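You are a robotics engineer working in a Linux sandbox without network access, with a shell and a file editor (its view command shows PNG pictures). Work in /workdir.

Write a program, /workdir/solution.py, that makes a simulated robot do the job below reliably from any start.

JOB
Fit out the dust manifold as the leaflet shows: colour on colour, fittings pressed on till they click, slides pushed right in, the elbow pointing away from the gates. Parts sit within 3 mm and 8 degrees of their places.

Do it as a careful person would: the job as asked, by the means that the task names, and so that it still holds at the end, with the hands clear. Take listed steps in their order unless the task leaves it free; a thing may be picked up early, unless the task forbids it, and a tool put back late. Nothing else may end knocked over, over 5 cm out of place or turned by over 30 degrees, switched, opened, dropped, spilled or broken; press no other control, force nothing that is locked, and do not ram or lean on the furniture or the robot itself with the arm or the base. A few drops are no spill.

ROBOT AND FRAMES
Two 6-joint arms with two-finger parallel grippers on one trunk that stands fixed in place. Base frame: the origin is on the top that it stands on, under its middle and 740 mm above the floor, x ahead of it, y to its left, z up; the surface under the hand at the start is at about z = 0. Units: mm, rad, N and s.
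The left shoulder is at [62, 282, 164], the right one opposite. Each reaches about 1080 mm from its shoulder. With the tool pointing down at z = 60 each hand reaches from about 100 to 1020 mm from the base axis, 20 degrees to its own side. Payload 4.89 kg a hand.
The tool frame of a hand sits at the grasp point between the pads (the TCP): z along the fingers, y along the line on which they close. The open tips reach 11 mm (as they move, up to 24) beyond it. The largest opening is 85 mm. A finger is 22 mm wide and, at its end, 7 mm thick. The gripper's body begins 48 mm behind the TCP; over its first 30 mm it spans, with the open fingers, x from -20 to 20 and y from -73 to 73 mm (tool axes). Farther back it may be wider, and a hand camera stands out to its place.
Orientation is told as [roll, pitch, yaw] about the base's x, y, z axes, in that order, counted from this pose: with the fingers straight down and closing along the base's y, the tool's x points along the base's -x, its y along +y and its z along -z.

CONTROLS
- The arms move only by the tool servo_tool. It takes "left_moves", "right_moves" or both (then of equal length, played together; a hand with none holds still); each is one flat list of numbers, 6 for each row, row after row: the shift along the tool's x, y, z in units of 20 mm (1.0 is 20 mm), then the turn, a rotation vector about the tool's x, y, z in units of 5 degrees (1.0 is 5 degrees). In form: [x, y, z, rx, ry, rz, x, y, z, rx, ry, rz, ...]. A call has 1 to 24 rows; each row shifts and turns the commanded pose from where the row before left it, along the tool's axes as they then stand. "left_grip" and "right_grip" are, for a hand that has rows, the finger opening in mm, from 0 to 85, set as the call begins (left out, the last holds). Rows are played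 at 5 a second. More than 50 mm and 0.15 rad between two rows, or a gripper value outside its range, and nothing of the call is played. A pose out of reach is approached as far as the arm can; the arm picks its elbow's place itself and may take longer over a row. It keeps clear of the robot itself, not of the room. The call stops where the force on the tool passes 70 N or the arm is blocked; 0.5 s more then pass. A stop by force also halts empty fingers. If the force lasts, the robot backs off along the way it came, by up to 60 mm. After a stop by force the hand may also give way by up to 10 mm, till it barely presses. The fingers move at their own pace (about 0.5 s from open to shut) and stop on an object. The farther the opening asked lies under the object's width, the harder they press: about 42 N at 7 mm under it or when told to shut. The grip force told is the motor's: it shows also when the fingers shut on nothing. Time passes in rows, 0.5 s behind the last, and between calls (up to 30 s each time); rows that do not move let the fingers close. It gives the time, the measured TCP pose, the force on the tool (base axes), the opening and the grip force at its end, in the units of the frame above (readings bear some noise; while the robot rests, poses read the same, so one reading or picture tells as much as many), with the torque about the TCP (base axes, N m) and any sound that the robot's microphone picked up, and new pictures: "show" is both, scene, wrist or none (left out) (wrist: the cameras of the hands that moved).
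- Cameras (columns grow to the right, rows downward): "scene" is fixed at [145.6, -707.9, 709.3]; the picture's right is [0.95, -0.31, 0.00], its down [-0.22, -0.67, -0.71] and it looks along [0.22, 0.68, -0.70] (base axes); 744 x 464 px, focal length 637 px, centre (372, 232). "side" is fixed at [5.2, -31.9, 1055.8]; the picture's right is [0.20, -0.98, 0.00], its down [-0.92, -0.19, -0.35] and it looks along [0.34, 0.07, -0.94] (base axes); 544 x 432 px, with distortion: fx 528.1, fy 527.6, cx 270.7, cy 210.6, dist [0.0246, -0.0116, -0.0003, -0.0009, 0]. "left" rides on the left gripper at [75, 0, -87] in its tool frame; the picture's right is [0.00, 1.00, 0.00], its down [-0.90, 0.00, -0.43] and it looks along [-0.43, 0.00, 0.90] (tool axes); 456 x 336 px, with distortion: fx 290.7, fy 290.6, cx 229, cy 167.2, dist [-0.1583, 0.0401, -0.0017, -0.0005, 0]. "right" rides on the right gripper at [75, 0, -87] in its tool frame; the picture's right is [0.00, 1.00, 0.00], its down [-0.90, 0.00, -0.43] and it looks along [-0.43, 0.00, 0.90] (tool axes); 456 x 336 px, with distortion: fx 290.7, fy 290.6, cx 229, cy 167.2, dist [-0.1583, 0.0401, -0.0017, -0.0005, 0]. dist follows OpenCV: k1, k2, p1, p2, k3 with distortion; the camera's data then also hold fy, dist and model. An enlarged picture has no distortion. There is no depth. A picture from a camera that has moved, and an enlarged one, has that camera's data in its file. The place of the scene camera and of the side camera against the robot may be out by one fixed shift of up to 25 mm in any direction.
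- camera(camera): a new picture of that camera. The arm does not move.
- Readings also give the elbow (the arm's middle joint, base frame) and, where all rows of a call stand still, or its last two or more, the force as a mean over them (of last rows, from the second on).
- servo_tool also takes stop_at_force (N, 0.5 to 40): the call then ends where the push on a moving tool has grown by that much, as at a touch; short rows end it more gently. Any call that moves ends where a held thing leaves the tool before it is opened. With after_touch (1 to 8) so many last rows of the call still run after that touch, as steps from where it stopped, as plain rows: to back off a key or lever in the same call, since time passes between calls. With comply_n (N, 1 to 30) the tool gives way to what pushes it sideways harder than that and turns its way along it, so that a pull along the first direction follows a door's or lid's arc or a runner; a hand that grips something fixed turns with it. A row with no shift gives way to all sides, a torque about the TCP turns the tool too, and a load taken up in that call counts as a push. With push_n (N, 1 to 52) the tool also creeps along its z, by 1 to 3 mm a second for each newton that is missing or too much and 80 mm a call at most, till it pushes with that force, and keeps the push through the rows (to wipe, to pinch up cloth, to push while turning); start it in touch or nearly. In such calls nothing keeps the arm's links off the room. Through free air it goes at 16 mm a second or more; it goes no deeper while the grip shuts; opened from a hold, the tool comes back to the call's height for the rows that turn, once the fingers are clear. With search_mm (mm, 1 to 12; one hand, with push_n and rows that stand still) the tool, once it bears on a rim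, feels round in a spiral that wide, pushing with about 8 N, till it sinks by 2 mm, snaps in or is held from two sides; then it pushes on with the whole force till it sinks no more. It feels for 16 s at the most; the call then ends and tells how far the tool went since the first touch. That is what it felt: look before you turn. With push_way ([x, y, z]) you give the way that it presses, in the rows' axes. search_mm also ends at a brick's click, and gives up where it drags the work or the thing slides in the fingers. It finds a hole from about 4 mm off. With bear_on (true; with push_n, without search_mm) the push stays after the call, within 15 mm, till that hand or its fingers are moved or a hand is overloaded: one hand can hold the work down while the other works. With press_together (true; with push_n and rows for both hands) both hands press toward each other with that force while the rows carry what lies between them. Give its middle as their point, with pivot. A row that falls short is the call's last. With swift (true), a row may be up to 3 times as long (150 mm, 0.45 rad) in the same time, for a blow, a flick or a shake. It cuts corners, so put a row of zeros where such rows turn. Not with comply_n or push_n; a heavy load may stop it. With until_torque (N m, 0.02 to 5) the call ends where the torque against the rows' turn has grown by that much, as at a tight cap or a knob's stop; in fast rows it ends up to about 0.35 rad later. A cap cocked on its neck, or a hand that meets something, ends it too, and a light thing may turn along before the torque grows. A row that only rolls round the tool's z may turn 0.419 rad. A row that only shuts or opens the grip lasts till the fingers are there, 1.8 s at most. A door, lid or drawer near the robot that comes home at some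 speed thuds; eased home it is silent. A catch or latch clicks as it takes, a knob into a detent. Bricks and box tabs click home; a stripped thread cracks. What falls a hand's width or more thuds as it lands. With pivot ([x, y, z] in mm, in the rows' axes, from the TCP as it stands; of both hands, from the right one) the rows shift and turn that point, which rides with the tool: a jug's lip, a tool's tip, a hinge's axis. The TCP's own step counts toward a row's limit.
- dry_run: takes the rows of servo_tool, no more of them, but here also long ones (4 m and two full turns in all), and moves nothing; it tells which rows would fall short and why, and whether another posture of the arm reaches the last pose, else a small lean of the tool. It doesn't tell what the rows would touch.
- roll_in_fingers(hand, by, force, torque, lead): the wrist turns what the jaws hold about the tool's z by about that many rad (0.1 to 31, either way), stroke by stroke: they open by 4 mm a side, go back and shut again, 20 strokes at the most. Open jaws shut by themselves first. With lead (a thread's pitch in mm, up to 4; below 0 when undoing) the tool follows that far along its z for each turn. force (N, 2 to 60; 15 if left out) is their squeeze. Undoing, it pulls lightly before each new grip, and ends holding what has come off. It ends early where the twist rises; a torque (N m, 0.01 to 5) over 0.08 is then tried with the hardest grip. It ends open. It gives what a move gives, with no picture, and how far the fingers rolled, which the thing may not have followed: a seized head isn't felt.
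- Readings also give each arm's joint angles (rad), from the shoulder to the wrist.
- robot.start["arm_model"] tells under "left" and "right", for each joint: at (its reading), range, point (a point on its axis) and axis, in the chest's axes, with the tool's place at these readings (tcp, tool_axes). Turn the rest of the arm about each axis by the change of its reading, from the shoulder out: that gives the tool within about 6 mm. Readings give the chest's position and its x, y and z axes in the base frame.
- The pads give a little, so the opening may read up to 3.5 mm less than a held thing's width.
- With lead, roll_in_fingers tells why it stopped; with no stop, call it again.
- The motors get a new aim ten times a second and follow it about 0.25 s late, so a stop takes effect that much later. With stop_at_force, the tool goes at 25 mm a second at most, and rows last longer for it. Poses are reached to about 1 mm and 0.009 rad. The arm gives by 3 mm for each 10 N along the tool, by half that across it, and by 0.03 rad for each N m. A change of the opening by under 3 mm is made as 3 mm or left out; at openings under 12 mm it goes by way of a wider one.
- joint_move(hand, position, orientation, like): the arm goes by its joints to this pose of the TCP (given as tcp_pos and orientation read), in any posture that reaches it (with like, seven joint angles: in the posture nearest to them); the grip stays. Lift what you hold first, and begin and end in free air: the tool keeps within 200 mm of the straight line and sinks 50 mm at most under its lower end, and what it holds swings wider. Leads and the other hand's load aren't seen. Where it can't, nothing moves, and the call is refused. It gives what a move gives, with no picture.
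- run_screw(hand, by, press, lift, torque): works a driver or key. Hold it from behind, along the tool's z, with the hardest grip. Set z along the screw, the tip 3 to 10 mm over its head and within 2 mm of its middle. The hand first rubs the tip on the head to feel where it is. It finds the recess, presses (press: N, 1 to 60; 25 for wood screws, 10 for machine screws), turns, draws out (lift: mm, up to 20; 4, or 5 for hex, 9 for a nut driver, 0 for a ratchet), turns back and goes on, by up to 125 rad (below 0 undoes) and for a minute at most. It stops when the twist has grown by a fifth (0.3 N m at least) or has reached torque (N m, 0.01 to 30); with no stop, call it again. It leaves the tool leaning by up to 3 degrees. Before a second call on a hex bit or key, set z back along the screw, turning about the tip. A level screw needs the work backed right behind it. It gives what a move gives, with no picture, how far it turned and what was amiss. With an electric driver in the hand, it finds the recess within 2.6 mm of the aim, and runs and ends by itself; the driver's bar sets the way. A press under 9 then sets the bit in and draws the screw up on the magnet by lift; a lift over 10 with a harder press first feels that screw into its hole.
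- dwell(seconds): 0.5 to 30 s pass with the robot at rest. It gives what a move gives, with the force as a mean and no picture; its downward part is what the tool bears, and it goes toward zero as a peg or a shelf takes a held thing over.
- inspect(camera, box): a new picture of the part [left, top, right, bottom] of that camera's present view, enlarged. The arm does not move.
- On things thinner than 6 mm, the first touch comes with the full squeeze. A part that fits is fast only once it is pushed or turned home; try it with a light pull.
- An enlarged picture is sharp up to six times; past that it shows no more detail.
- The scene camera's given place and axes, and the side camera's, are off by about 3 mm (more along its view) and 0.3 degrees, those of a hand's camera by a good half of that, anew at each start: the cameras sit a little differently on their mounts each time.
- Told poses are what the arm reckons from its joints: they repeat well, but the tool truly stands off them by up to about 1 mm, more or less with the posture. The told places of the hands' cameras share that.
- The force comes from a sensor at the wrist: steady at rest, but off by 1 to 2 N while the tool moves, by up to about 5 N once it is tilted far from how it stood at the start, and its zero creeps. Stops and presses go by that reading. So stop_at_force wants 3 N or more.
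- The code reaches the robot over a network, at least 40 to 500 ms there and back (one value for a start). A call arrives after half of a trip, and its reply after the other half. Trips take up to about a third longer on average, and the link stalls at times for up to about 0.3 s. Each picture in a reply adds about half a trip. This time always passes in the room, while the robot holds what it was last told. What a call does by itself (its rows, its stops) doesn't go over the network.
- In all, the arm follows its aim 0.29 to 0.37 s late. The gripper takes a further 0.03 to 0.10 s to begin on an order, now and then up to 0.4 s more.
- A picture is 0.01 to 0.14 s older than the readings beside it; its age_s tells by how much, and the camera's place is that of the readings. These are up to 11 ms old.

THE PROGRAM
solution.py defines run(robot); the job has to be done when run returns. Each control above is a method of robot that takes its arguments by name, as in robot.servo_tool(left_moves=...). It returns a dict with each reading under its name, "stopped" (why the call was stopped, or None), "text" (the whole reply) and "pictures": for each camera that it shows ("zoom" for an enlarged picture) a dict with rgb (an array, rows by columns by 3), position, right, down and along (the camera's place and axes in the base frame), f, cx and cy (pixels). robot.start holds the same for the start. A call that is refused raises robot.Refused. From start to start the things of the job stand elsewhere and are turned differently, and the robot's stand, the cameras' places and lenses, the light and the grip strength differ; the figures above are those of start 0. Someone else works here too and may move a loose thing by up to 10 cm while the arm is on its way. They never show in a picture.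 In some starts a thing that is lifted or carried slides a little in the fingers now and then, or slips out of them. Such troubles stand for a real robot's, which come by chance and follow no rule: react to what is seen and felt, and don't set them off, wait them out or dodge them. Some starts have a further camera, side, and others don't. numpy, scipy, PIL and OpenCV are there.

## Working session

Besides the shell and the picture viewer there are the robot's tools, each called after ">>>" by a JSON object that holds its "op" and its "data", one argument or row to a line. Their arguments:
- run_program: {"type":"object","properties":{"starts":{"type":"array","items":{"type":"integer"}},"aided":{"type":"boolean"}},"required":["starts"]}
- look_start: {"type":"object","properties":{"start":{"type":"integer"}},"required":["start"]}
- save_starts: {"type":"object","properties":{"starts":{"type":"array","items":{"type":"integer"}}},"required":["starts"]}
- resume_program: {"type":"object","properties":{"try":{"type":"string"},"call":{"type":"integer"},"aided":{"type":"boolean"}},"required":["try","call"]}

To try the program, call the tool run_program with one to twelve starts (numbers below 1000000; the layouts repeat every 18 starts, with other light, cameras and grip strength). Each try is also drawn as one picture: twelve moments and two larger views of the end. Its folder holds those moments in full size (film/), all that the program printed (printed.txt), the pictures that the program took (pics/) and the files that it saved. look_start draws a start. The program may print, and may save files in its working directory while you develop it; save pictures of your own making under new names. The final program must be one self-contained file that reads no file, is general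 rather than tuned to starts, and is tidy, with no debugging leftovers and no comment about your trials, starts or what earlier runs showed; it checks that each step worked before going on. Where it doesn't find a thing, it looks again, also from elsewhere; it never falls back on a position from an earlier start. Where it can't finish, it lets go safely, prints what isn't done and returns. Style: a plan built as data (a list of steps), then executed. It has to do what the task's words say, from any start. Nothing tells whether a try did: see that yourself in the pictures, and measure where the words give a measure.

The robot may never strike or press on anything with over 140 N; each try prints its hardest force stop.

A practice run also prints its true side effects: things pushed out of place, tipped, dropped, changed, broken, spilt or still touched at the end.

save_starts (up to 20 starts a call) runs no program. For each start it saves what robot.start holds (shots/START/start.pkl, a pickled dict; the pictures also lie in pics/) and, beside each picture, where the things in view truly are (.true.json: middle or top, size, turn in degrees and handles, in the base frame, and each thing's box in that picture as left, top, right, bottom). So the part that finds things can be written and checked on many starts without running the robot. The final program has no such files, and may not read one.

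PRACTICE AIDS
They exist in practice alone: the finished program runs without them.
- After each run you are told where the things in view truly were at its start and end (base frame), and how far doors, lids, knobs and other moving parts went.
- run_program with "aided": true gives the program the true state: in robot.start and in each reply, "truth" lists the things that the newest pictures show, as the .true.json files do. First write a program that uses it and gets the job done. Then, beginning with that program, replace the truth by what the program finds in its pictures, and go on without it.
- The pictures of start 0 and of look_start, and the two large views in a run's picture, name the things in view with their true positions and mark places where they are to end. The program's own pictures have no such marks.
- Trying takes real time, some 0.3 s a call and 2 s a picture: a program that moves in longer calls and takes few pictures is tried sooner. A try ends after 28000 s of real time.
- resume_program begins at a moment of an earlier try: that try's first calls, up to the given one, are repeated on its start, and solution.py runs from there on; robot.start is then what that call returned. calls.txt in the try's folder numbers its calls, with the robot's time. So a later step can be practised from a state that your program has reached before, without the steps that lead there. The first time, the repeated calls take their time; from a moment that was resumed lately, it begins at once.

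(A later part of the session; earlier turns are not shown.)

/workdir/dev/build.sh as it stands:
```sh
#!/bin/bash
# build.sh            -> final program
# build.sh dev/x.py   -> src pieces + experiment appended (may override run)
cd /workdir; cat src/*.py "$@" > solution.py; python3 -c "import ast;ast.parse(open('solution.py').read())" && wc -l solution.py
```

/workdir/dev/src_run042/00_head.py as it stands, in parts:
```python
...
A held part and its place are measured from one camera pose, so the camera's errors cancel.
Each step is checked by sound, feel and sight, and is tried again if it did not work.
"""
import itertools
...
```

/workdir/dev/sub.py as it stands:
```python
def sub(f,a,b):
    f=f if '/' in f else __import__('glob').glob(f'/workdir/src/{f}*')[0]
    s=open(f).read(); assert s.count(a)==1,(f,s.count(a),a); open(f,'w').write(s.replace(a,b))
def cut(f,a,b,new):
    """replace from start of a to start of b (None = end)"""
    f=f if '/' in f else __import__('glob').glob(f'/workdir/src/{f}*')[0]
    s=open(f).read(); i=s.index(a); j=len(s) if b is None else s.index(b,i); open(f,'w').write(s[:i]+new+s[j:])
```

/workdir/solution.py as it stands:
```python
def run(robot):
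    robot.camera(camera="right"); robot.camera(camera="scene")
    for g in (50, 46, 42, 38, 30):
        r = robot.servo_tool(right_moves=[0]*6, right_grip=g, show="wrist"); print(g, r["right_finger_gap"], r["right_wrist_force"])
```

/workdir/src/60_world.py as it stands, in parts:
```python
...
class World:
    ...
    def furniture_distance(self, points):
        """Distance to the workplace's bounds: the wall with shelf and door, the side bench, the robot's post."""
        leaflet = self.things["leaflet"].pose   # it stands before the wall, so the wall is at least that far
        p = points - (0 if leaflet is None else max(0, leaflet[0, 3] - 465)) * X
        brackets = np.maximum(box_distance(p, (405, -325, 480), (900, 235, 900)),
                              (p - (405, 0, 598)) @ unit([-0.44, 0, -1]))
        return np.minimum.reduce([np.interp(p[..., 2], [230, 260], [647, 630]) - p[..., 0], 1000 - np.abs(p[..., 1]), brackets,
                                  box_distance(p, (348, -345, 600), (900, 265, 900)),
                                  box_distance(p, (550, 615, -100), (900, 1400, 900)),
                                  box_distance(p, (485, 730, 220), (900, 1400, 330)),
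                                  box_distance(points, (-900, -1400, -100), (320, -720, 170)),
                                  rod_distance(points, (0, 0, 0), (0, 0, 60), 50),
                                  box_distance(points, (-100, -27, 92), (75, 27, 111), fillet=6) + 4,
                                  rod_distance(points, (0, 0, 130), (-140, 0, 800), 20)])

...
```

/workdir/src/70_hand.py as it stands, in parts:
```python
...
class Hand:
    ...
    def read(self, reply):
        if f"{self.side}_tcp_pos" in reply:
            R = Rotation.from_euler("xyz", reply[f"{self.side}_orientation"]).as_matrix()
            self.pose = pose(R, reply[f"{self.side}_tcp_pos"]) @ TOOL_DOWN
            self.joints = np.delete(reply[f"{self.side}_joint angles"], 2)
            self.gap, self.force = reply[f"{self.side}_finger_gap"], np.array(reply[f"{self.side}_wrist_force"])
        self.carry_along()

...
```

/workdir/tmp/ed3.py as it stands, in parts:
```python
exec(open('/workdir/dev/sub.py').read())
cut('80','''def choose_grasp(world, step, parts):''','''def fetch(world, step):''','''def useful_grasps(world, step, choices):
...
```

```bash
cd /workdir; python3 - <<'E'
exec(open('/workdir/dev/sub.py').read())
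sub('60','''        return np.minimum.reduce([np.interp(p[..., 2], [230, 260], [647, 630]) - p[..., 0], 1000 - np.abs(p[..., 1]), brackets,
''','''        wall = np.interp(p[..., 2], [230, 260], [647, 630])
        return np.minimum.reduce([wall - p[..., 0], 1000 - np.abs(p[..., 1]), brackets,
''')
sub('00','''Each step is checked by sound, feel and sight, and is tried again if it did not work.
''','''Each step is checked by sound, feel and sight, and is tried again if it did not work. A part
that was moved or has slipped from the fingers is looked for anew, however it has come to lie.
''')
E
awk 'length>120 {print FILENAME": "FNR": "length}' src/*.py; cat src/75_find.py
```

```text
# ======================================================================================
# Finding things
# ======================================================================================

# Places to look at, the likelier ones first; together their views cover the table.
SPOTS = [(300, 0), (330, -330), (330, 280), (120, 250), (450, -400), (170, -280),
         (450, 330), (0, 180), (300, 520), (300, -560), (0, -180)]
FLOORS = (6, 70, 100)   # heights at which parts may rest: on the table, on the base, on fitted parts
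SURE = 0.47   # least agreement of a pose with an enlarged picture


def find_leaflet(world):
    """Find the leaflet: the hands must keep off it, and its drawings must not be taken for parts."""
    leaflet = world.things["leaflet"]
    for side in (0, 0.35, -0.35, 0.6, -0.6):
        wanted = unit([-0.6, side, 0.8])
        hand = take_view(world, np.array([540, -20, 90]), 400, lambda eyes: 8000 * (1 - eyes @ wanted), leaflet)
        score, T = search_leaflet(hand.look())
        if score > 0.42 - 0.15 * abs(side):
            leaflet.pose = T
            return
    raise Trouble("could not find the leaflet")


def turning_side(count):
    """Straight up at first, then a new slant each time."""
    return unit([np.cos(2.2 * count), np.sin(2.2 * count), 2]) if count else Z


def find(world, things):
    """Look till the places of these things are known: first where one was last seen, then all over."""
    def missing():
        return [thing for thing in things if thing.pose is None and not thing.host]

    for sweep in range(4):
        if sweep == 2 and world.base.pose is not None:   # one part may have been taken for another
            for part in world.known([world.base, world.things["leaflet"]] + [hand.load for hand in world.hands]):
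                if not part.host:
                    world.lose(part)
        places = [([thing], apply(thing.last_pose, thing.kind.middle)[:2]) for thing in missing()
                  if thing.last_pose is not None]
        for sought, spot in places + [(things, spot) for spot in SPOTS]:
            if set(sought) & set(missing()):
                try:
                    hand = take_view(world, np.array([*spot, 20.0]), 380 - 35 * sweep, from_side(turning_side(sweep)))
                except Trouble:
                    continue
                identify(world, hand, missing())
        if not missing():
            return
        for thing in missing():
            thing.tumbled = thing.kind is not BASE
    raise Stuck("could not find the " + ", the ".join(thing.name for thing in missing()))


def identify(world, hand, wanted):
    """Search the hand's view for the base and, once that is known, for the wanted parts."""
    wide, base = hand.look(), world.base
    world.overviews.append(wide)
    centre = wide.at_height(wide.size * [0.5, 0.45], 20)[:2]
    if base.pose is None:
        find_base(world, wide, centre)
    checked = []
    for part in wanted:
        if part.pose is not None or base.pose is None:
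            continue
        kind, matches = part.kind, []
        rotations = orientations(kind, 181, 30) if part.tumbled else orientations(kind, 25 * (kind is CUFF), 100)
        for floor in FLOORS if part.tumbled and part.last_pose is not None else FLOORS[:1]:
            around, reach = (np.r_[centre, floor], 290) if floor < BASE_TOP else (np.r_[base.middle[:2], floor], 190)
            wide.screen_with(world.known(), floor_under(around + 10 * Z))
            matches += [(agreement(wide, kind.shape, T, 3) - pallor(wide, kind, T), floor, T)
                        for score, T in search(wide, part, rotations, around, reach, 14, kind.far_apart)
                        if score > 0.3 and abs(rest_gap(world, part, T)) < 25]
        for _, floor, T in sorted(matches, key=lambda match: -match[0])[:5]:
            middle = apply(T, kind.middle)
            if part.pose is None and all(np.linalg.norm(middle - other) > 20 for other in checked):
                checked.append(middle)
                check_part(world, hand.look(None, middle, 62), part.colour, np.r_[middle[:2], floor])


def find_base(world, picture, around):
    base = world.base
    for _, T in search(picture, base, orientations(BASE, 0, 1), np.r_[around, 0], 290, 6,
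                       lambda A, B: BASE.difference(A, B) > 15):
        if base.last_pose is not None and apart(T, base.last_pose)[1] > 80:
            continue
        world.relocate(base, T)
        picture.screen_with(world.known((base,)))
        T = fit(picture, BASE.shape, T, (10, 7, 5, 3, 2), ON_TABLE)
        colours = world.spigot_colours or spigot_colours(picture, T)
        found = colours and agreement(picture, BASE.shape, T, 2) > SURE
        world.relocate(base, T if found else None)
        if found:
            world.spigot_colours = colours
            return


def calibrate(world, hand):
    """The base stands on the table, so its seeming height tells how far off the camera's given place is."""
    take_view(world, world.base.middle + 30 * Z, 310, from_side(Z), world.base, [hand])
    picture = hand.look(world.base)
    score, T = refit(picture, world.base, LEVEL)
    if score > SURE:
        hand.camera_forward += np.clip(T[2, 3] / -picture.camera[2, 2], -7, 7)


def check_part(world, picture, colour, around):
    """Tell which part of that colour rests about there, if any, and note its pose."""
    alike = [thing for thing in world.things.values() if thing.colour == colour]
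    rivals = {thing.kind: thing for thing in sorted(alike, key=lambda thing: (thing.pose is None, thing.tumbled))}
    score, T, part = max(((*recognise(world, picture, thing, around), thing) for thing in rivals.values()),
                         key=lambda match: match[0])
    if score > SURE and part.pose is None and not part.host:
        part.pose, part.tumbled = T, part.kind is ELBOW or tilt_of(T) > 26
        if part.kind is GATE:
            read_front(world, part, picture)


def refit(picture, thing, freedom=FREE):
    """The pose of a thing that lies about where it is thought to be, as (agreement, pose)."""
    kind, matches = thing.kind, []
    axes = picture.camera[:3, :3].T if freedom is FREE else (X, Y)
    nudges = [HERE] + [shift(way * 7 * axis) for axis in axes[:2] for way in (-1, 1)]
    if freedom is FREE:
        nudges += [about(thing.middle, turn(axis, way * 14)) for axis in axes for way in (-1, 1)]
    for nudge, reaches in [(HERE, FINE)] + [(nudge, (4, 3) + FINE) for nudge in nudges]:
        T = kind.aligned(fit(picture, kind.shape, nudge @ thing.pose, reaches + (0.5,), freedom), thing.pose)
        matches.append((agreement(picture, kind.shape, T), T))
        if matches[-1][0] > 0.7:
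            break
    return max(matches, key=lambda match: match[0] - 0.012 * min(kind.difference(match[1], thing.pose), 10))


def in_plain_sight(world, gate, T, eyes):
    """From which of these points no other thing hides the letters of a gate in pose T."""
    ends = apply(T, [(-17, -28, 6.5), (17, -28, 6.5)])[:, None, None]
    lines = ends + np.linspace(0.05, 0.4, 15)[:, None, None] * (eyes - ends)
    return world.things_distance(lines, (gate,)).min((0, 1)) > 1


def read_front(world, gate, picture):
    """Turn the gate's frame to its lettered face if that shows. Gives the normals of the blank faces."""
    blank = []
    for T in gate.pose @ GATE.turns:
        ripple = lettering(picture, T)
        if ripple is not None and in_plain_sight(world, gate, T, picture.eye).all():
            if ripple > 0.07:
                gate.pose, gate.front_known = T, True
            elif ripple < 0.035:
                blank.append(-T[:3, 1])
    return blank


def look_again(world, hand, part):
    """Measure a part that lies on the table anew. Gives the picture, or None if the part has gone."""
    picture = hand.look(part, part.middle, part.kind.radius + 16)
    anew = recognise(world, picture, part, np.r_[part.middle[:2], apply(part.pose, part.kind.points)[:, 2].min()])
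    near = refit(picture, part)[1]
    _, T = max((merit(world, picture, part, near), near), anew, key=lambda match: match[0])
    if T is None or evidence(picture, part.kind, T) < SURE:
        world.lose(part)
        return None
    part.front_known &= part.kind.difference(T, part.pose) < 8
    part.pose = part.kind.aligned(T, part.pose)
    return picture


def find_front(world, gate):
    """Look at the gate's sides till the one with the slot is known. Tells whether that worked."""
    blank = []

    def unseen():
        return [T for T in gate.pose @ GATE.turns if all(-T[:3, 1] @ normal < 0.7 for normal in blank)]

    def wish(eyes):
        return -1500 * sum(world.random.uniform(0.8, 1.2) ** attempt * np.clip(-eyes @ T[:3, 1] / 0.1 - 2.7, 0, 1)
                           * in_plain_sight(world, gate, T, gate.middle + 240 * eyes)
                           for T in unseen() or gate.pose @ GATE.turns)

    for attempt in range(6):
        if not gate.front_known:
            picture = look_again(world, take_view(world, gate.middle, 260, wish, gate), gate)
            if not picture:
                raise Trouble(f"the {gate.name} is not where it was")
            blank += read_front(world, gate, picture)
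        if not gate.front_known and len(unseen()) == 1:
            gate.pose, gate.front_known = unseen()[0], True
    return gate.front_known
```

```bash
cd /workdir; cat src/80_fetch.py; cat src/85_fit.py
```

```text
# ======================================================================================
# Picking a part up, and passing it from hand to hand
# ======================================================================================

def approach(T):
    """Tool poses from where the hand waits and looks to a grip in pose T."""
    return [T @ shift(0, 0, -back) for back in (65, 40, 20, 0)]


def half_hides(kind, grip):
    """Whether a grip hides from the camera the sides of a slide's blade, or one end of the elbow."""
    if kind is ELBOW:
        return can_push(grip) and (grip.pitch > 20 or grip.pose[1, 0] > 0)
    return kind is SLIDE and grip.pose[1, 0] < 0


def awkwardness(kind, grip):
    return 25 * grip.pitch + 4000 * half_hides(kind, grip)


def can_push(grip):
    """Whether a grip comes from above, and lies close enough to the part's axis to push it home."""
    return tilt_of(grip.pose @ TOOL_DOWN) < 42 and np.hypot(*apply(grip.pose, 16 * Z)[:2]) < 24


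def possible_grasps(world, parts, all_grips, play):
    """All ways in which a hand can lift one of these like parts, as (option, part, grip)."""
    choices = []
    for part, hand, width in itertools.product(parts, world.hands, {grip.width for grip in all_grips}):
        some = [replace(grip, play=play) for grip in all_grips if grip.width == width]
        ways = [approach(part.pose @ grip.pose) + [shift(0, 0, 70) @ part.pose @ grip.pose] for grip in some]
        options = hand.options(ways, some[0].opening, extra=[25 * tilt_of(way[0] @ TOOL_DOWN) for way in ways])
        choices += [(option, part, some[option.index]) for option in options
                    if not any(np.less(apart(option.poses[3], T), (10, 20)).all() for T in world.failed_grips)]
    return choices


def useful_grasps(world, step, choices):
    """The choices after which the part can be fitted, each with the grip for that; a hand-over comes last."""
    ranked = sorted((option.cost + awkwardness(step.kind, grip) - 1000 * room, k, room)
                    for k, (option, _, grip) in enumerate(choices) for room in (3, 1))
    for _, k, room in ranked:
        option, _, grip = choices[k]
        if fitting_options(world, option.hand, step, grip, least=room):
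            yield choices[k], grip
    for choice in choices:
        option, _, grip = choice
        meeting = plan_meeting(world, option.hand, step, grip)
        if meeting:
            yield choice, meeting[1]


def plan_drag(world, part):
    """A hand's way to drag the part to where it is easier to grip: over it, on it, at the goal. Or None."""
    kind, start, goals = part.kind, part.pose, []
    points, least = apply(start, kind.points), min(rest_gap(world, part, start), 0) - 2
    for heading, length in itertools.product(range(0, 360, 45), (30, 60)):
        by = apply(turn(Z, heading), length * X)
        if all(least < rest_gap(world, part, shift(share * by) @ start) < 10 for share in (0.25, 0.5, 0.75, 1)):
            part.pose = shift(by) @ start
            ease = np.sqrt(len(possible_grasps(world, [part], kind.grips + kind.spare_grips, 13))) + length / 60
            goals.append((ease * (1.1 - board_share(world, part.pose)), by))
            part.pose = start
    touches = presses(np.r_[points.mean(0)[:2], points[:, 2].max() - 5], 0, ALL_ROUND)
    for _, by in sorted(goals, key=lambda goal: -goal[0]):
        ways = [[shift(offset) @ touch.pose for offset in (60 * Z, 0 * Z, by)] for touch in touches]
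        extra = [40 * touch.pitch for touch in touches]
        options = [option for hand in world.hands for option in hand.options(ways, 0, extra=extra, without=(part,))]
        if options:
            return min(options)
    return None


def drag_into_open(world, part):
    """Draw a part out of a tight spot, with the shut finger tips lightly on its top. It has to be found anew."""
    if not look_again(world, take_view(world, part.middle, 230, from_side(Z), part), part):
        return
    option, height = plan_drag(world, part), np.ptp(apply(part.pose, part.kind.points)[:, 2])
    if option:
        hand, (_, touch, goal) = option.hand, option.poses
        hand.begin(option, 0)
        hand.follow(hand.line(shift(0, 0, 15) @ touch, 20))
        if hand.play(hand.line(shift(0, 0, 8 - height) @ touch, 2), stop_at_force=4)["stopped"]:
            hand.push(-Z, 6, rows=14)
            hand.push(-Z, 6, rows=24, aside=(goal - touch)[:3, 3])
        hand.play(hand.line(shift(0, 0, 15) @ hand.pose, 10))
        hand.follow(hand.line(shift(0, 0, 45) @ hand.pose, 20))
    world.lose(part)


def choose_grasp(world, step, parts):
    """How to pick up one of the parts, as (option, part, grip). The elbow's heading must show in the last grip."""
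    for all_grips, play in itertools.product((step.kind.grips, step.kind.spare_grips), (13, 5)):
        choices = sorted(possible_grasps(world, parts, all_grips, play), key=lambda choice: choice[0].cost)
        if choices:
            break
    else:
        world.failed_grips.clear()
        drag_into_open(world, parts[0])
        raise Trouble(f"the fingers could not get round the {parts[0].name}")
    second_best = None
    for choice, last_grip in useful_grasps(world, step, choices):
        if step.kind is not ELBOW or not half_hides(ELBOW, last_grip):
            return choice
        second_best = second_best or choice
    return second_best or choices[0]


def fetch(world, step):
    """Pick up a part for the step. Gives the hand that holds it."""
    parts = [thing for thing in world.known() if step.takes(thing) and not thing.host]
    parts = [part for part in parts if part.middle[2] > BASE_TOP] or parts   # one that lies on the base is in the way
    front_seen = step.kind is GATE and find_front(world, parts[0])
    option, part, grip = choose_grasp(world, step, parts)
    for _ in range(3):
        hand = option.hand
        hand.begin(option, grip.opening)
        if not look_again(world, hand, part) or (front_seen and not part.front_known):
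            world.failed_grips.append(option.poses[3])   # so the next look comes from elsewhere
            raise Trouble(f"the {part.name} is not where it was")
        option, part, grip = choose_grasp(world, step, [part])
        if option.hand is hand and np.max(apart(hand.pose, option.poses[0])) < 20:
            break
    else:
        hand = option.hand
        hand.begin(option, grip.opening)
    take_hold(hand, part, part.pose, grip)
    hand.follow(hand.line(shift(0, 0, 70) @ hand.pose, 20))
    return hand


def take_hold(hand, part, T, grip):
    """Move in gently on a part in pose T, and grip it."""
    *_, near, _, goal = approach(T @ grip.pose)
    hand.world.handled = part
    hand.follow(hand.line(near, 20), grip.opening)
    touched = hand.play(hand.line(goal, 10), stop_at_force=7)["stopped"]
    if apart(hand.pose, goal)[0] > 8:
        hand.world.failed_grips.append(goal)
        raise Trouble(f"the fingers stopped short of the {part.name}")
    if touched:
        hand.play([hand.pose @ shift(0, 0, -1.5)])
    hand.set_gap(0)
    if not -7 < hand.gap - grip.width < 3:
        hand.world.failed_grips.append(goal)
        hand.set_gap(grip.opening)
        raise Trouble(f"the fingers did not close on the {part.name}")
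    T = shift(-hand.pose[:3, 1] * (hand.pose[:3, 1] @ (goal[:3, 3] - hand.pose[:3, 3]))) @ T
    hand.load, hand.grip = part, Grip(inverse(T) @ hand.pose, hand.gap, grip.pitch)


def measure_load(hand):
    """Find how the load sits in the fingers now. One that is half hidden is taken to lie flat on the pads."""
    part, hidden = hand.load, half_hides(hand.load.kind, hand.grip)
    flat_on_pads = np.column_stack([FREE[:, :3], np.r_[0, 0, 0, hand.pose[:3, 1]]])
    score, T = refit(hand.look(part, part.middle, part.kind.radius + 8), part, flat_on_pads if hidden else FREE)
    if score < SURE * (0.5 if hidden else 1):
        raise Trouble(f"cannot make out the {part.name} in the fingers")
    hand.grip.pose, part.pose = inverse(T) @ hand.pose, T


MEETING_POSES = np.array([pose(R, point) for point in ((270, 0, 230), (340, 0, 260))
                          for R in Rotation.random(1500, 0).as_matrix()])


def plan_meeting(world, giver, step, held):
    """Where the other hand can take the part over so that it can fit it: (part's pose, grip) or None."""
    taker, choices = giver.other, []
    theirs = np.vstack([gripper_balls(held.width), gripper_balls(held.opening)])
    for grip in step.kind.grips:
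        ours = gripper_balls(grip.opening)
        centres = placed(np.array(approach(grip.pose)), ours)
        room = (cdist(centres.reshape(-1, 3), apply(held.pose, theirs[:, :3])) - theirs[:, 3]).min(1)
        room = np.min(room.reshape(len(centres), -1) - ours[:, 3])
        room = min(room, np.min(step.kind.shape.distance(centres, filled=True) - ours[:, 3]))
        if room > 3 and can_push(grip):
            choices.append((awkwardness(step.kind, grip) - 150 * min(room, 7), grip))
    for _, grip in sorted(choices, key=lambda choice: choice[0])[:12]:
        if not fitting_options(world, taker, step, grip, least=3):
            continue
        hands = (giver, held), (taker, grip)
        Q = [hand.arm.solve(MEETING_POSES[:, None] @ approach(own.pose)).reshape(-1, 4, 6) for hand, own in hands]
        costs = sum(np.linalg.norm((q - hand.rests[0]) * JOINT_LEVERS, axis=2).max(1) for q, (hand, _) in zip(Q, hands))
        for k in np.argsort(costs)[:min(40, np.isfinite(costs).sum())]:
            rooms = [world.clearance(hand, Q[n][k], own.opening, others=[Q[1 - n][k, -1]],
                                     other_gap=hands[1 - n][1].width, without=(giver.load,))[0]
                     for n, (hand, own) in enumerate(hands)]
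            if all(room[0] > FREE_AIR and room.min() > 1 for room in rooms):
                return MEETING_POSES[k], grip
    return None


def hand_over(world, giver, step):
    """Pass the load to the other hand, in a grip with which that can fit it. Tells whether there was a way."""
    taker, part = giver.other, giver.load
    meeting = plan_meeting(world, giver, step, giver.grip)
    options = meeting and giver.options([[meeting[0] @ giver.grip.pose]], giver.gap, giver.held)
    if not options:
        return False
    grip = meeting[1]
    giver.begin(options[0])
    measure_load(giver)
    taker.travel(taker.arm.solve(approach(part.pose @ grip.pose)[0])[0], grip.opening)
    score, T = refit(taker.look(part, part.middle, part.kind.radius + 16), part)
    if score < SURE:
        raise Trouble(f"cannot make out the {part.name} in the other hand")
    take_hold(taker, part, T, grip)
    giver.let_go()
    return True


def handy_spots(world, step, spots, part):
    """Indices of poses from which a hand can pick the part up in a grip that is good for the step."""
    for grip in sorted(step.kind.grips, key=lambda grip: awkwardness(step.kind, grip)):
        for hand in world.hands:
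            if fitting_options(world, hand, step, grip, least=2):
                options = hand.options([approach(T @ grip.pose) for T in spots], grip.opening, without=(part,), least=3)
                if options:
                    return [option.index for option in options]
    return []


def board_share(world, T):
    """How much of the table around a pose is covered by the grey boards, on which a part may not lie flat."""
    points = T[:3, 3] * (1, 1, 0) + [(x, y, 0) for x in (-50, 0, 50) for y in (-50, 0, 50)]
    return max(colour_share(picture, points, "board") for picture in world.overviews)


def put_down(world, hand, step=None):
    """Set the load down gently on a free spot of the table, best where it lies ready for the step."""
    part, grip = hand.load, hand.grip
    level = HERE if can_push(grip) else TOOL_DOWN @ inverse(grip.pose)
    level = shift(0, 0, -apply(level, part.kind.points)[:, 2].min()) @ level
    spots = [shift(x, y, 0) @ turn(Z, yaw) @ level
             for x in range(220, 480, 60) for y in range(-480, 500, 60) for yaw in range(0, 360, 60)]
    ways = [[shift(0, 0, up) @ T @ grip.pose for up in (112, 62, 22)] for T in spots]
    room = world.things_distance(np.array([(*T[:2, 3], 100) for T in spots]), (part,))
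    extra = 5000 * np.array([board_share(world, T) for T in spots]) - 30 * room
    options = hand.options(ways, grip.opening, hand.held, extra, least=FREE_AIR)
    if not options:
        raise Trouble(f"no free spot for the {part.name}")
    handy = step and handy_spots(world, step, [spots[option.index] for option in options], part)
    option = options[min(handy or [0])]
    hand.begin(option)
    hand.follow(hand.line(option.poses[1], 20))
    hand.play(hand.line(shift(0, 0, -30) @ option.poses[2], 4), stop_at_force=4)
    hand.let_go()
    world.lose(part)


# ======================================================================================
# Fitting a part
# ======================================================================================

@dataclass
class Step:
    """Fit a part of this kind and colour to a host."""
    name: str
    kind: Kind
    colour: str
    host: str
    seat: np.ndarray     # the part's pose in the host's frame
    part: Thing = None   # the part that has been put there
    done: bool = False

    def takes(self, thing):
        return thing.kind is self.kind and thing.colour == self.colour


LIFT = 88      # over its seat, a part is clear of all that is fitted already
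ON_RIM = 8.5   # a part that stops higher than this over its seat has missed the spigot
SLOT_PROBES = [(1.6 * side, 1.6 * up + 0.8) for side, up in (
    (0, 0), (0, 1), (0, -1), (1, 0), (-1, 0), (1, 1), (-1, 1), (1, -1), (-1, -1), (0, 2), (0, -2), (2, 0), (-2, 0))]
SIGHT_LINES = {False: [(-33, 0, 192)], True: [(-40, 80, 192), (-40, -80, 192)]}   # past a short or a long load


def fitting_way(kind, goal, grip):
    """Tool poses: over the place, just before it, at it, and drawn back from it."""
    final, before = goal @ grip.pose, -(kind.depth + 5) * goal[:3, :3] @ kind.way
    return [shift(*before[:2], LIFT) @ final, shift(before) @ final, final] + approach(final)[:2]


def fitting_options(world, hand, step, grip, least):
    """The ways in which the hand can fit a part that it holds so. Each begins with a view of the place."""
    seat, ways = world.things[step.host].pose @ step.seat, []
    if not can_push(grip):
        return []
    for goal in seat @ step.kind.turns[::3] if step.kind.round else [seat]:
        way = fitting_way(step.kind, goal, grip)
        eye = (way[0] @ hand.camera)[:3, 3]
        for line in np.array(SIGHT_LINES[step.kind in (SLIDE, ELBOW)]) @ way[0][:3, :3].T:
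            ways.append([shift(seat[:3, 3] - eye - line * (seat[2, 3] - eye[2]) / line[2]) @ way[0]] + way)
    return hand.options(ways, grip.opening, least=least)


def measure_host(world, picture, host):
    """Find the base, or a gate on it, anew; all that is fitted goes along. Tells whether that worked."""
    picture.screen_with(world.known((host,)))
    score, T = refit(picture, host, LEVEL)
    if score > SURE and host is world.base:
        world.relocate(host, T)
    elif score > SURE:
        moved = shift((T - host.pose)[:3, 3]) @ world.base.pose
        host.seat = inverse(moved) @ T
        world.relocate(world.base, moved)
    return score > SURE


def measured_way(world, hand, step):
    """Measure the load, and give the way to its place for how it now sits in the fingers."""
    measure_load(hand)
    goal = step.kind.aligned(world.things[step.host].pose @ step.seat, hand.load.pose)
    way = fitting_way(step.kind, goal, hand.grip)
    if not (can_push(hand.grip) and hand.options([way], hand.grip.opening, rests=[hand.other.joints], least=-2)):
        raise Trouble(f"the {hand.load.name} has moved in the fingers")
    return way[:3]


def carry_to_place(world, hand, step, option):
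    """Bring the load to just before its place. Gives the tool pose at which it will be home."""
    host = world.things[step.host]
    hand.begin(option)
    if not measure_host(world, hand.look() if host is world.base else hand.look(host, host.middle, 50), host):
        world.lose(world.base)
        raise Trouble(f"the {host.name} is not where it was")
    above, before, _ = measured_way(world, hand, step)
    hand.follow(hand.line(above, 30))
    hand.follow(hand.line(shift(0, 0, 8) @ before, 20))
    _, before, final = measured_way(world, hand, step)
    for _ in range(2):
        hand.follow(hand.line(before, 10))
    return final


def press_on(hand, final):
    """Set the load on the spigot below it, and press till it clicks or begins to slide in the fingers."""
    start = hand.pose

    def height():
        return hand.pose[2, 3] - final[2, 3]

    hand.push(-Z, 8, rows=11)
    if height() > ON_RIM:
        hand.push(-Z, 10, search_mm=4)
    if height() > ON_RIM:
        hand.play(hand.line(start, 8))
        raise Trouble(f"the {hand.load.name} does not go on its spigot")
    for force in (16, 22, 28, 34):
        if hand.load.proud and height() > -3:
            hand.push(-Z, force)
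    hand.push(-Z, 2, rows=4)


def slide_in(hand, final):
    """Feel the blade into its slot and ease it home. The base is light, so no push may be hard."""
    start, axes = hand.pose, (final @ inverse(hand.grip.pose))[:3, :3]
    way = axes[:, 1]

    def remaining():
        return way @ (final - hand.pose)[:3, 3]

    def runs_freely():
        return (hand.idle_force - hand.force) @ way < 2.5

    def drawn_out():
        return hand.line(shift(way * (way @ (start - hand.pose)[:3, 3])) @ hand.pose, 5)

    for side, up in SLOT_PROBES:
        hand.play(drawn_out() + [shift(axes @ (side, 0, up)) @ start])
        for _ in range(3):
            hand.push(way, 5, rows=14, comply_n=1.5)
            if remaining() < SLIDE.depth - 5 or not runs_freely():
                break
        if remaining() < SLIDE.depth - 3:
            hand.play(hand.line(shift(way * (remaining() - 3)) @ hand.pose, 4), comply_n=2.5, stop_at_force=6)
        if remaining() < SLIDE.depth - 15:
            break
    else:
        hand.play(drawn_out())
        raise Trouble(f"the {hand.load.name} does not enter its slot")
    for _ in range(3):
        if remaining() > -2 and runs_freely():
            hand.push(way, 4.5, rows=8)
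    hand.push(way, 1, rows=2)
    return max(0, remaining())


def put_in_place(world, step):
    """Fetch a part, fit it and let it go. Gives the hand that did so."""
    hand = next((hand for hand in world.hands if hand.load), None) or fetch(world, step)
    measure_load(hand)
    if step.kind is GATE and not hand.load.front_known:
        put_down(world, hand, step)
        raise Trouble("the slot did not show where the gate lay")
    options = fitting_options(world, hand, step, hand.grip, least=0)
    if not options and hand_over(world, hand, step):
        hand = hand.other
        measure_load(hand)
        options = fitting_options(world, hand, step, hand.grip, least=-2)
    if not options:
        put_down(world, hand, step)
        raise Trouble("the part has to be gripped anew")
    part, host = hand.load, world.things[step.host]
    final = carry_to_place(world, hand, step, options[0])
    if step.kind is SLIDE:
        world.handled = host
        part.seat = step.seat @ shift(-slide_in(hand, final) * Y)
    else:
        part.seat, part.proud = step.seat, True
        press_on(hand, final)
    step.part, part.host = part, host
    world.relocate(host, host.pose)
    hand.let_go()
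    return hand


def press_home(world, part):
    """Push a part that stands proud the rest of the way, with the finger tips."""
    kind, gap = part.kind, part.kind.presses[0].width
    way = part.pose[:3, :3] @ kind.way
    ways = [[shift(70 * Z - 15 * way) @ T, shift(-15 * way) @ T, T] for T in (part.pose @ p.pose for p in kind.presses)]
    extra = [40 * press.pitch for press in kind.presses]
    options = [option for hand in world.hands for option in hand.options(ways, gap, extra=extra, without=(part,))]
    if not options:
        raise Trouble(f"the fingers cannot get at the {part.name} to press it home")
    option = min(options)
    hand, (above, before, touch) = option.hand, option.poses
    hand.begin(option, gap)
    hand.follow(hand.line(before, 15))
    world.handled = part.host if kind is SLIDE else part
    hand.play(hand.line(shift(way * (25 + kind.depth * (kind is SLIDE))) @ before, 2), stop_at_force=5)
    for force in (5,) if kind is SLIDE else (15, 25, 35, 45):
        if part.proud:
            hand.push(way, force)
    hand.push(way, 1, rows=4)
    short_by = way @ (touch - hand.pose)[:3, 3]
    hand.play(hand.line(before, 10))   # the robot may end this move as the tips come off the part
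    hand.follow(hand.line(before, 10) + [between(before, above, share) for share in (0.3, 0.65, 1)])
    if kind is SLIDE or any(thing.host is part for thing in world.things.values()):
        part.proud &= short_by > 2.5
    elif part.proud:
        world.lose(part)
        raise Trouble(f"the {part.name} does not click home")
    return hand


def sits_in_place(world, step, hand, leeway):
    """Whether the hand's camera shows the step's part in its place. Notes how far a slide stands out."""
    part, host, slide = step.part, step.part.host, step.kind is SLIDE
    picture = hand.look(part, apply(host.pose @ step.seat, step.kind.middle), 70 if slide else 62)
    if slide and not measure_host(world, picture, host):
        return False
    picture.screen_with(world.known((part,)))
    home = host.pose @ step.seat
    if slide:
        part.pose = max((home @ shift(-out * Y) for out in range(0, 50, 2)),
                        key=lambda T: agreement(picture, SLIDE.shape, T, 1.2))
    score, T = refit(picture, part, ON_TABLE if slide else FREE if part.proud else LEVEL)   # a proud part may lean
    distance, angle = apart(part.pose, about(T[:3, 3], swing(T[:3, 2], Z)) @ T)
    found = score > 0.4 and distance < 9 and angle < leeway and tilt_of(T) < 18
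    if found and slide:
        out = -(inverse(home) @ T)[1, 3]
        part.seat, part.proud = step.seat @ shift(-out * Y), out > 1.5
    world.relocate(host, host.pose)
    return found


def check_place(world, step, hand, leeway):
    """See that the step's part sits in its place, turned by less than leeway, if need be from several sides."""
    base_seen = False
    for view in range(4):
        if view or not hand:
            hand = take_view(world, step.part.middle, 230, from_side(turning_side(view)), step.part)
        if view:
            base_seen |= measure_host(world, hand.look(), world.base)
        if sits_in_place(world, step, hand, leeway):
            return
    gone = step.part if base_seen else world.base
    world.lose(gone)
    raise Trouble(f"the {gone.name} is not in its place")
```

```bash
cd /workdir; dev/build.sh; python3 -m pyflakes solution.py 2>/dev/null | head; cp solution.py dev/sol_run045.py; grep -nE "open\(|pickle|truth" solution.py
```

```text
2088 solution.py
1562:def drag_into_open(world, part):
1587:        drag_into_open(world, parts[0])
```

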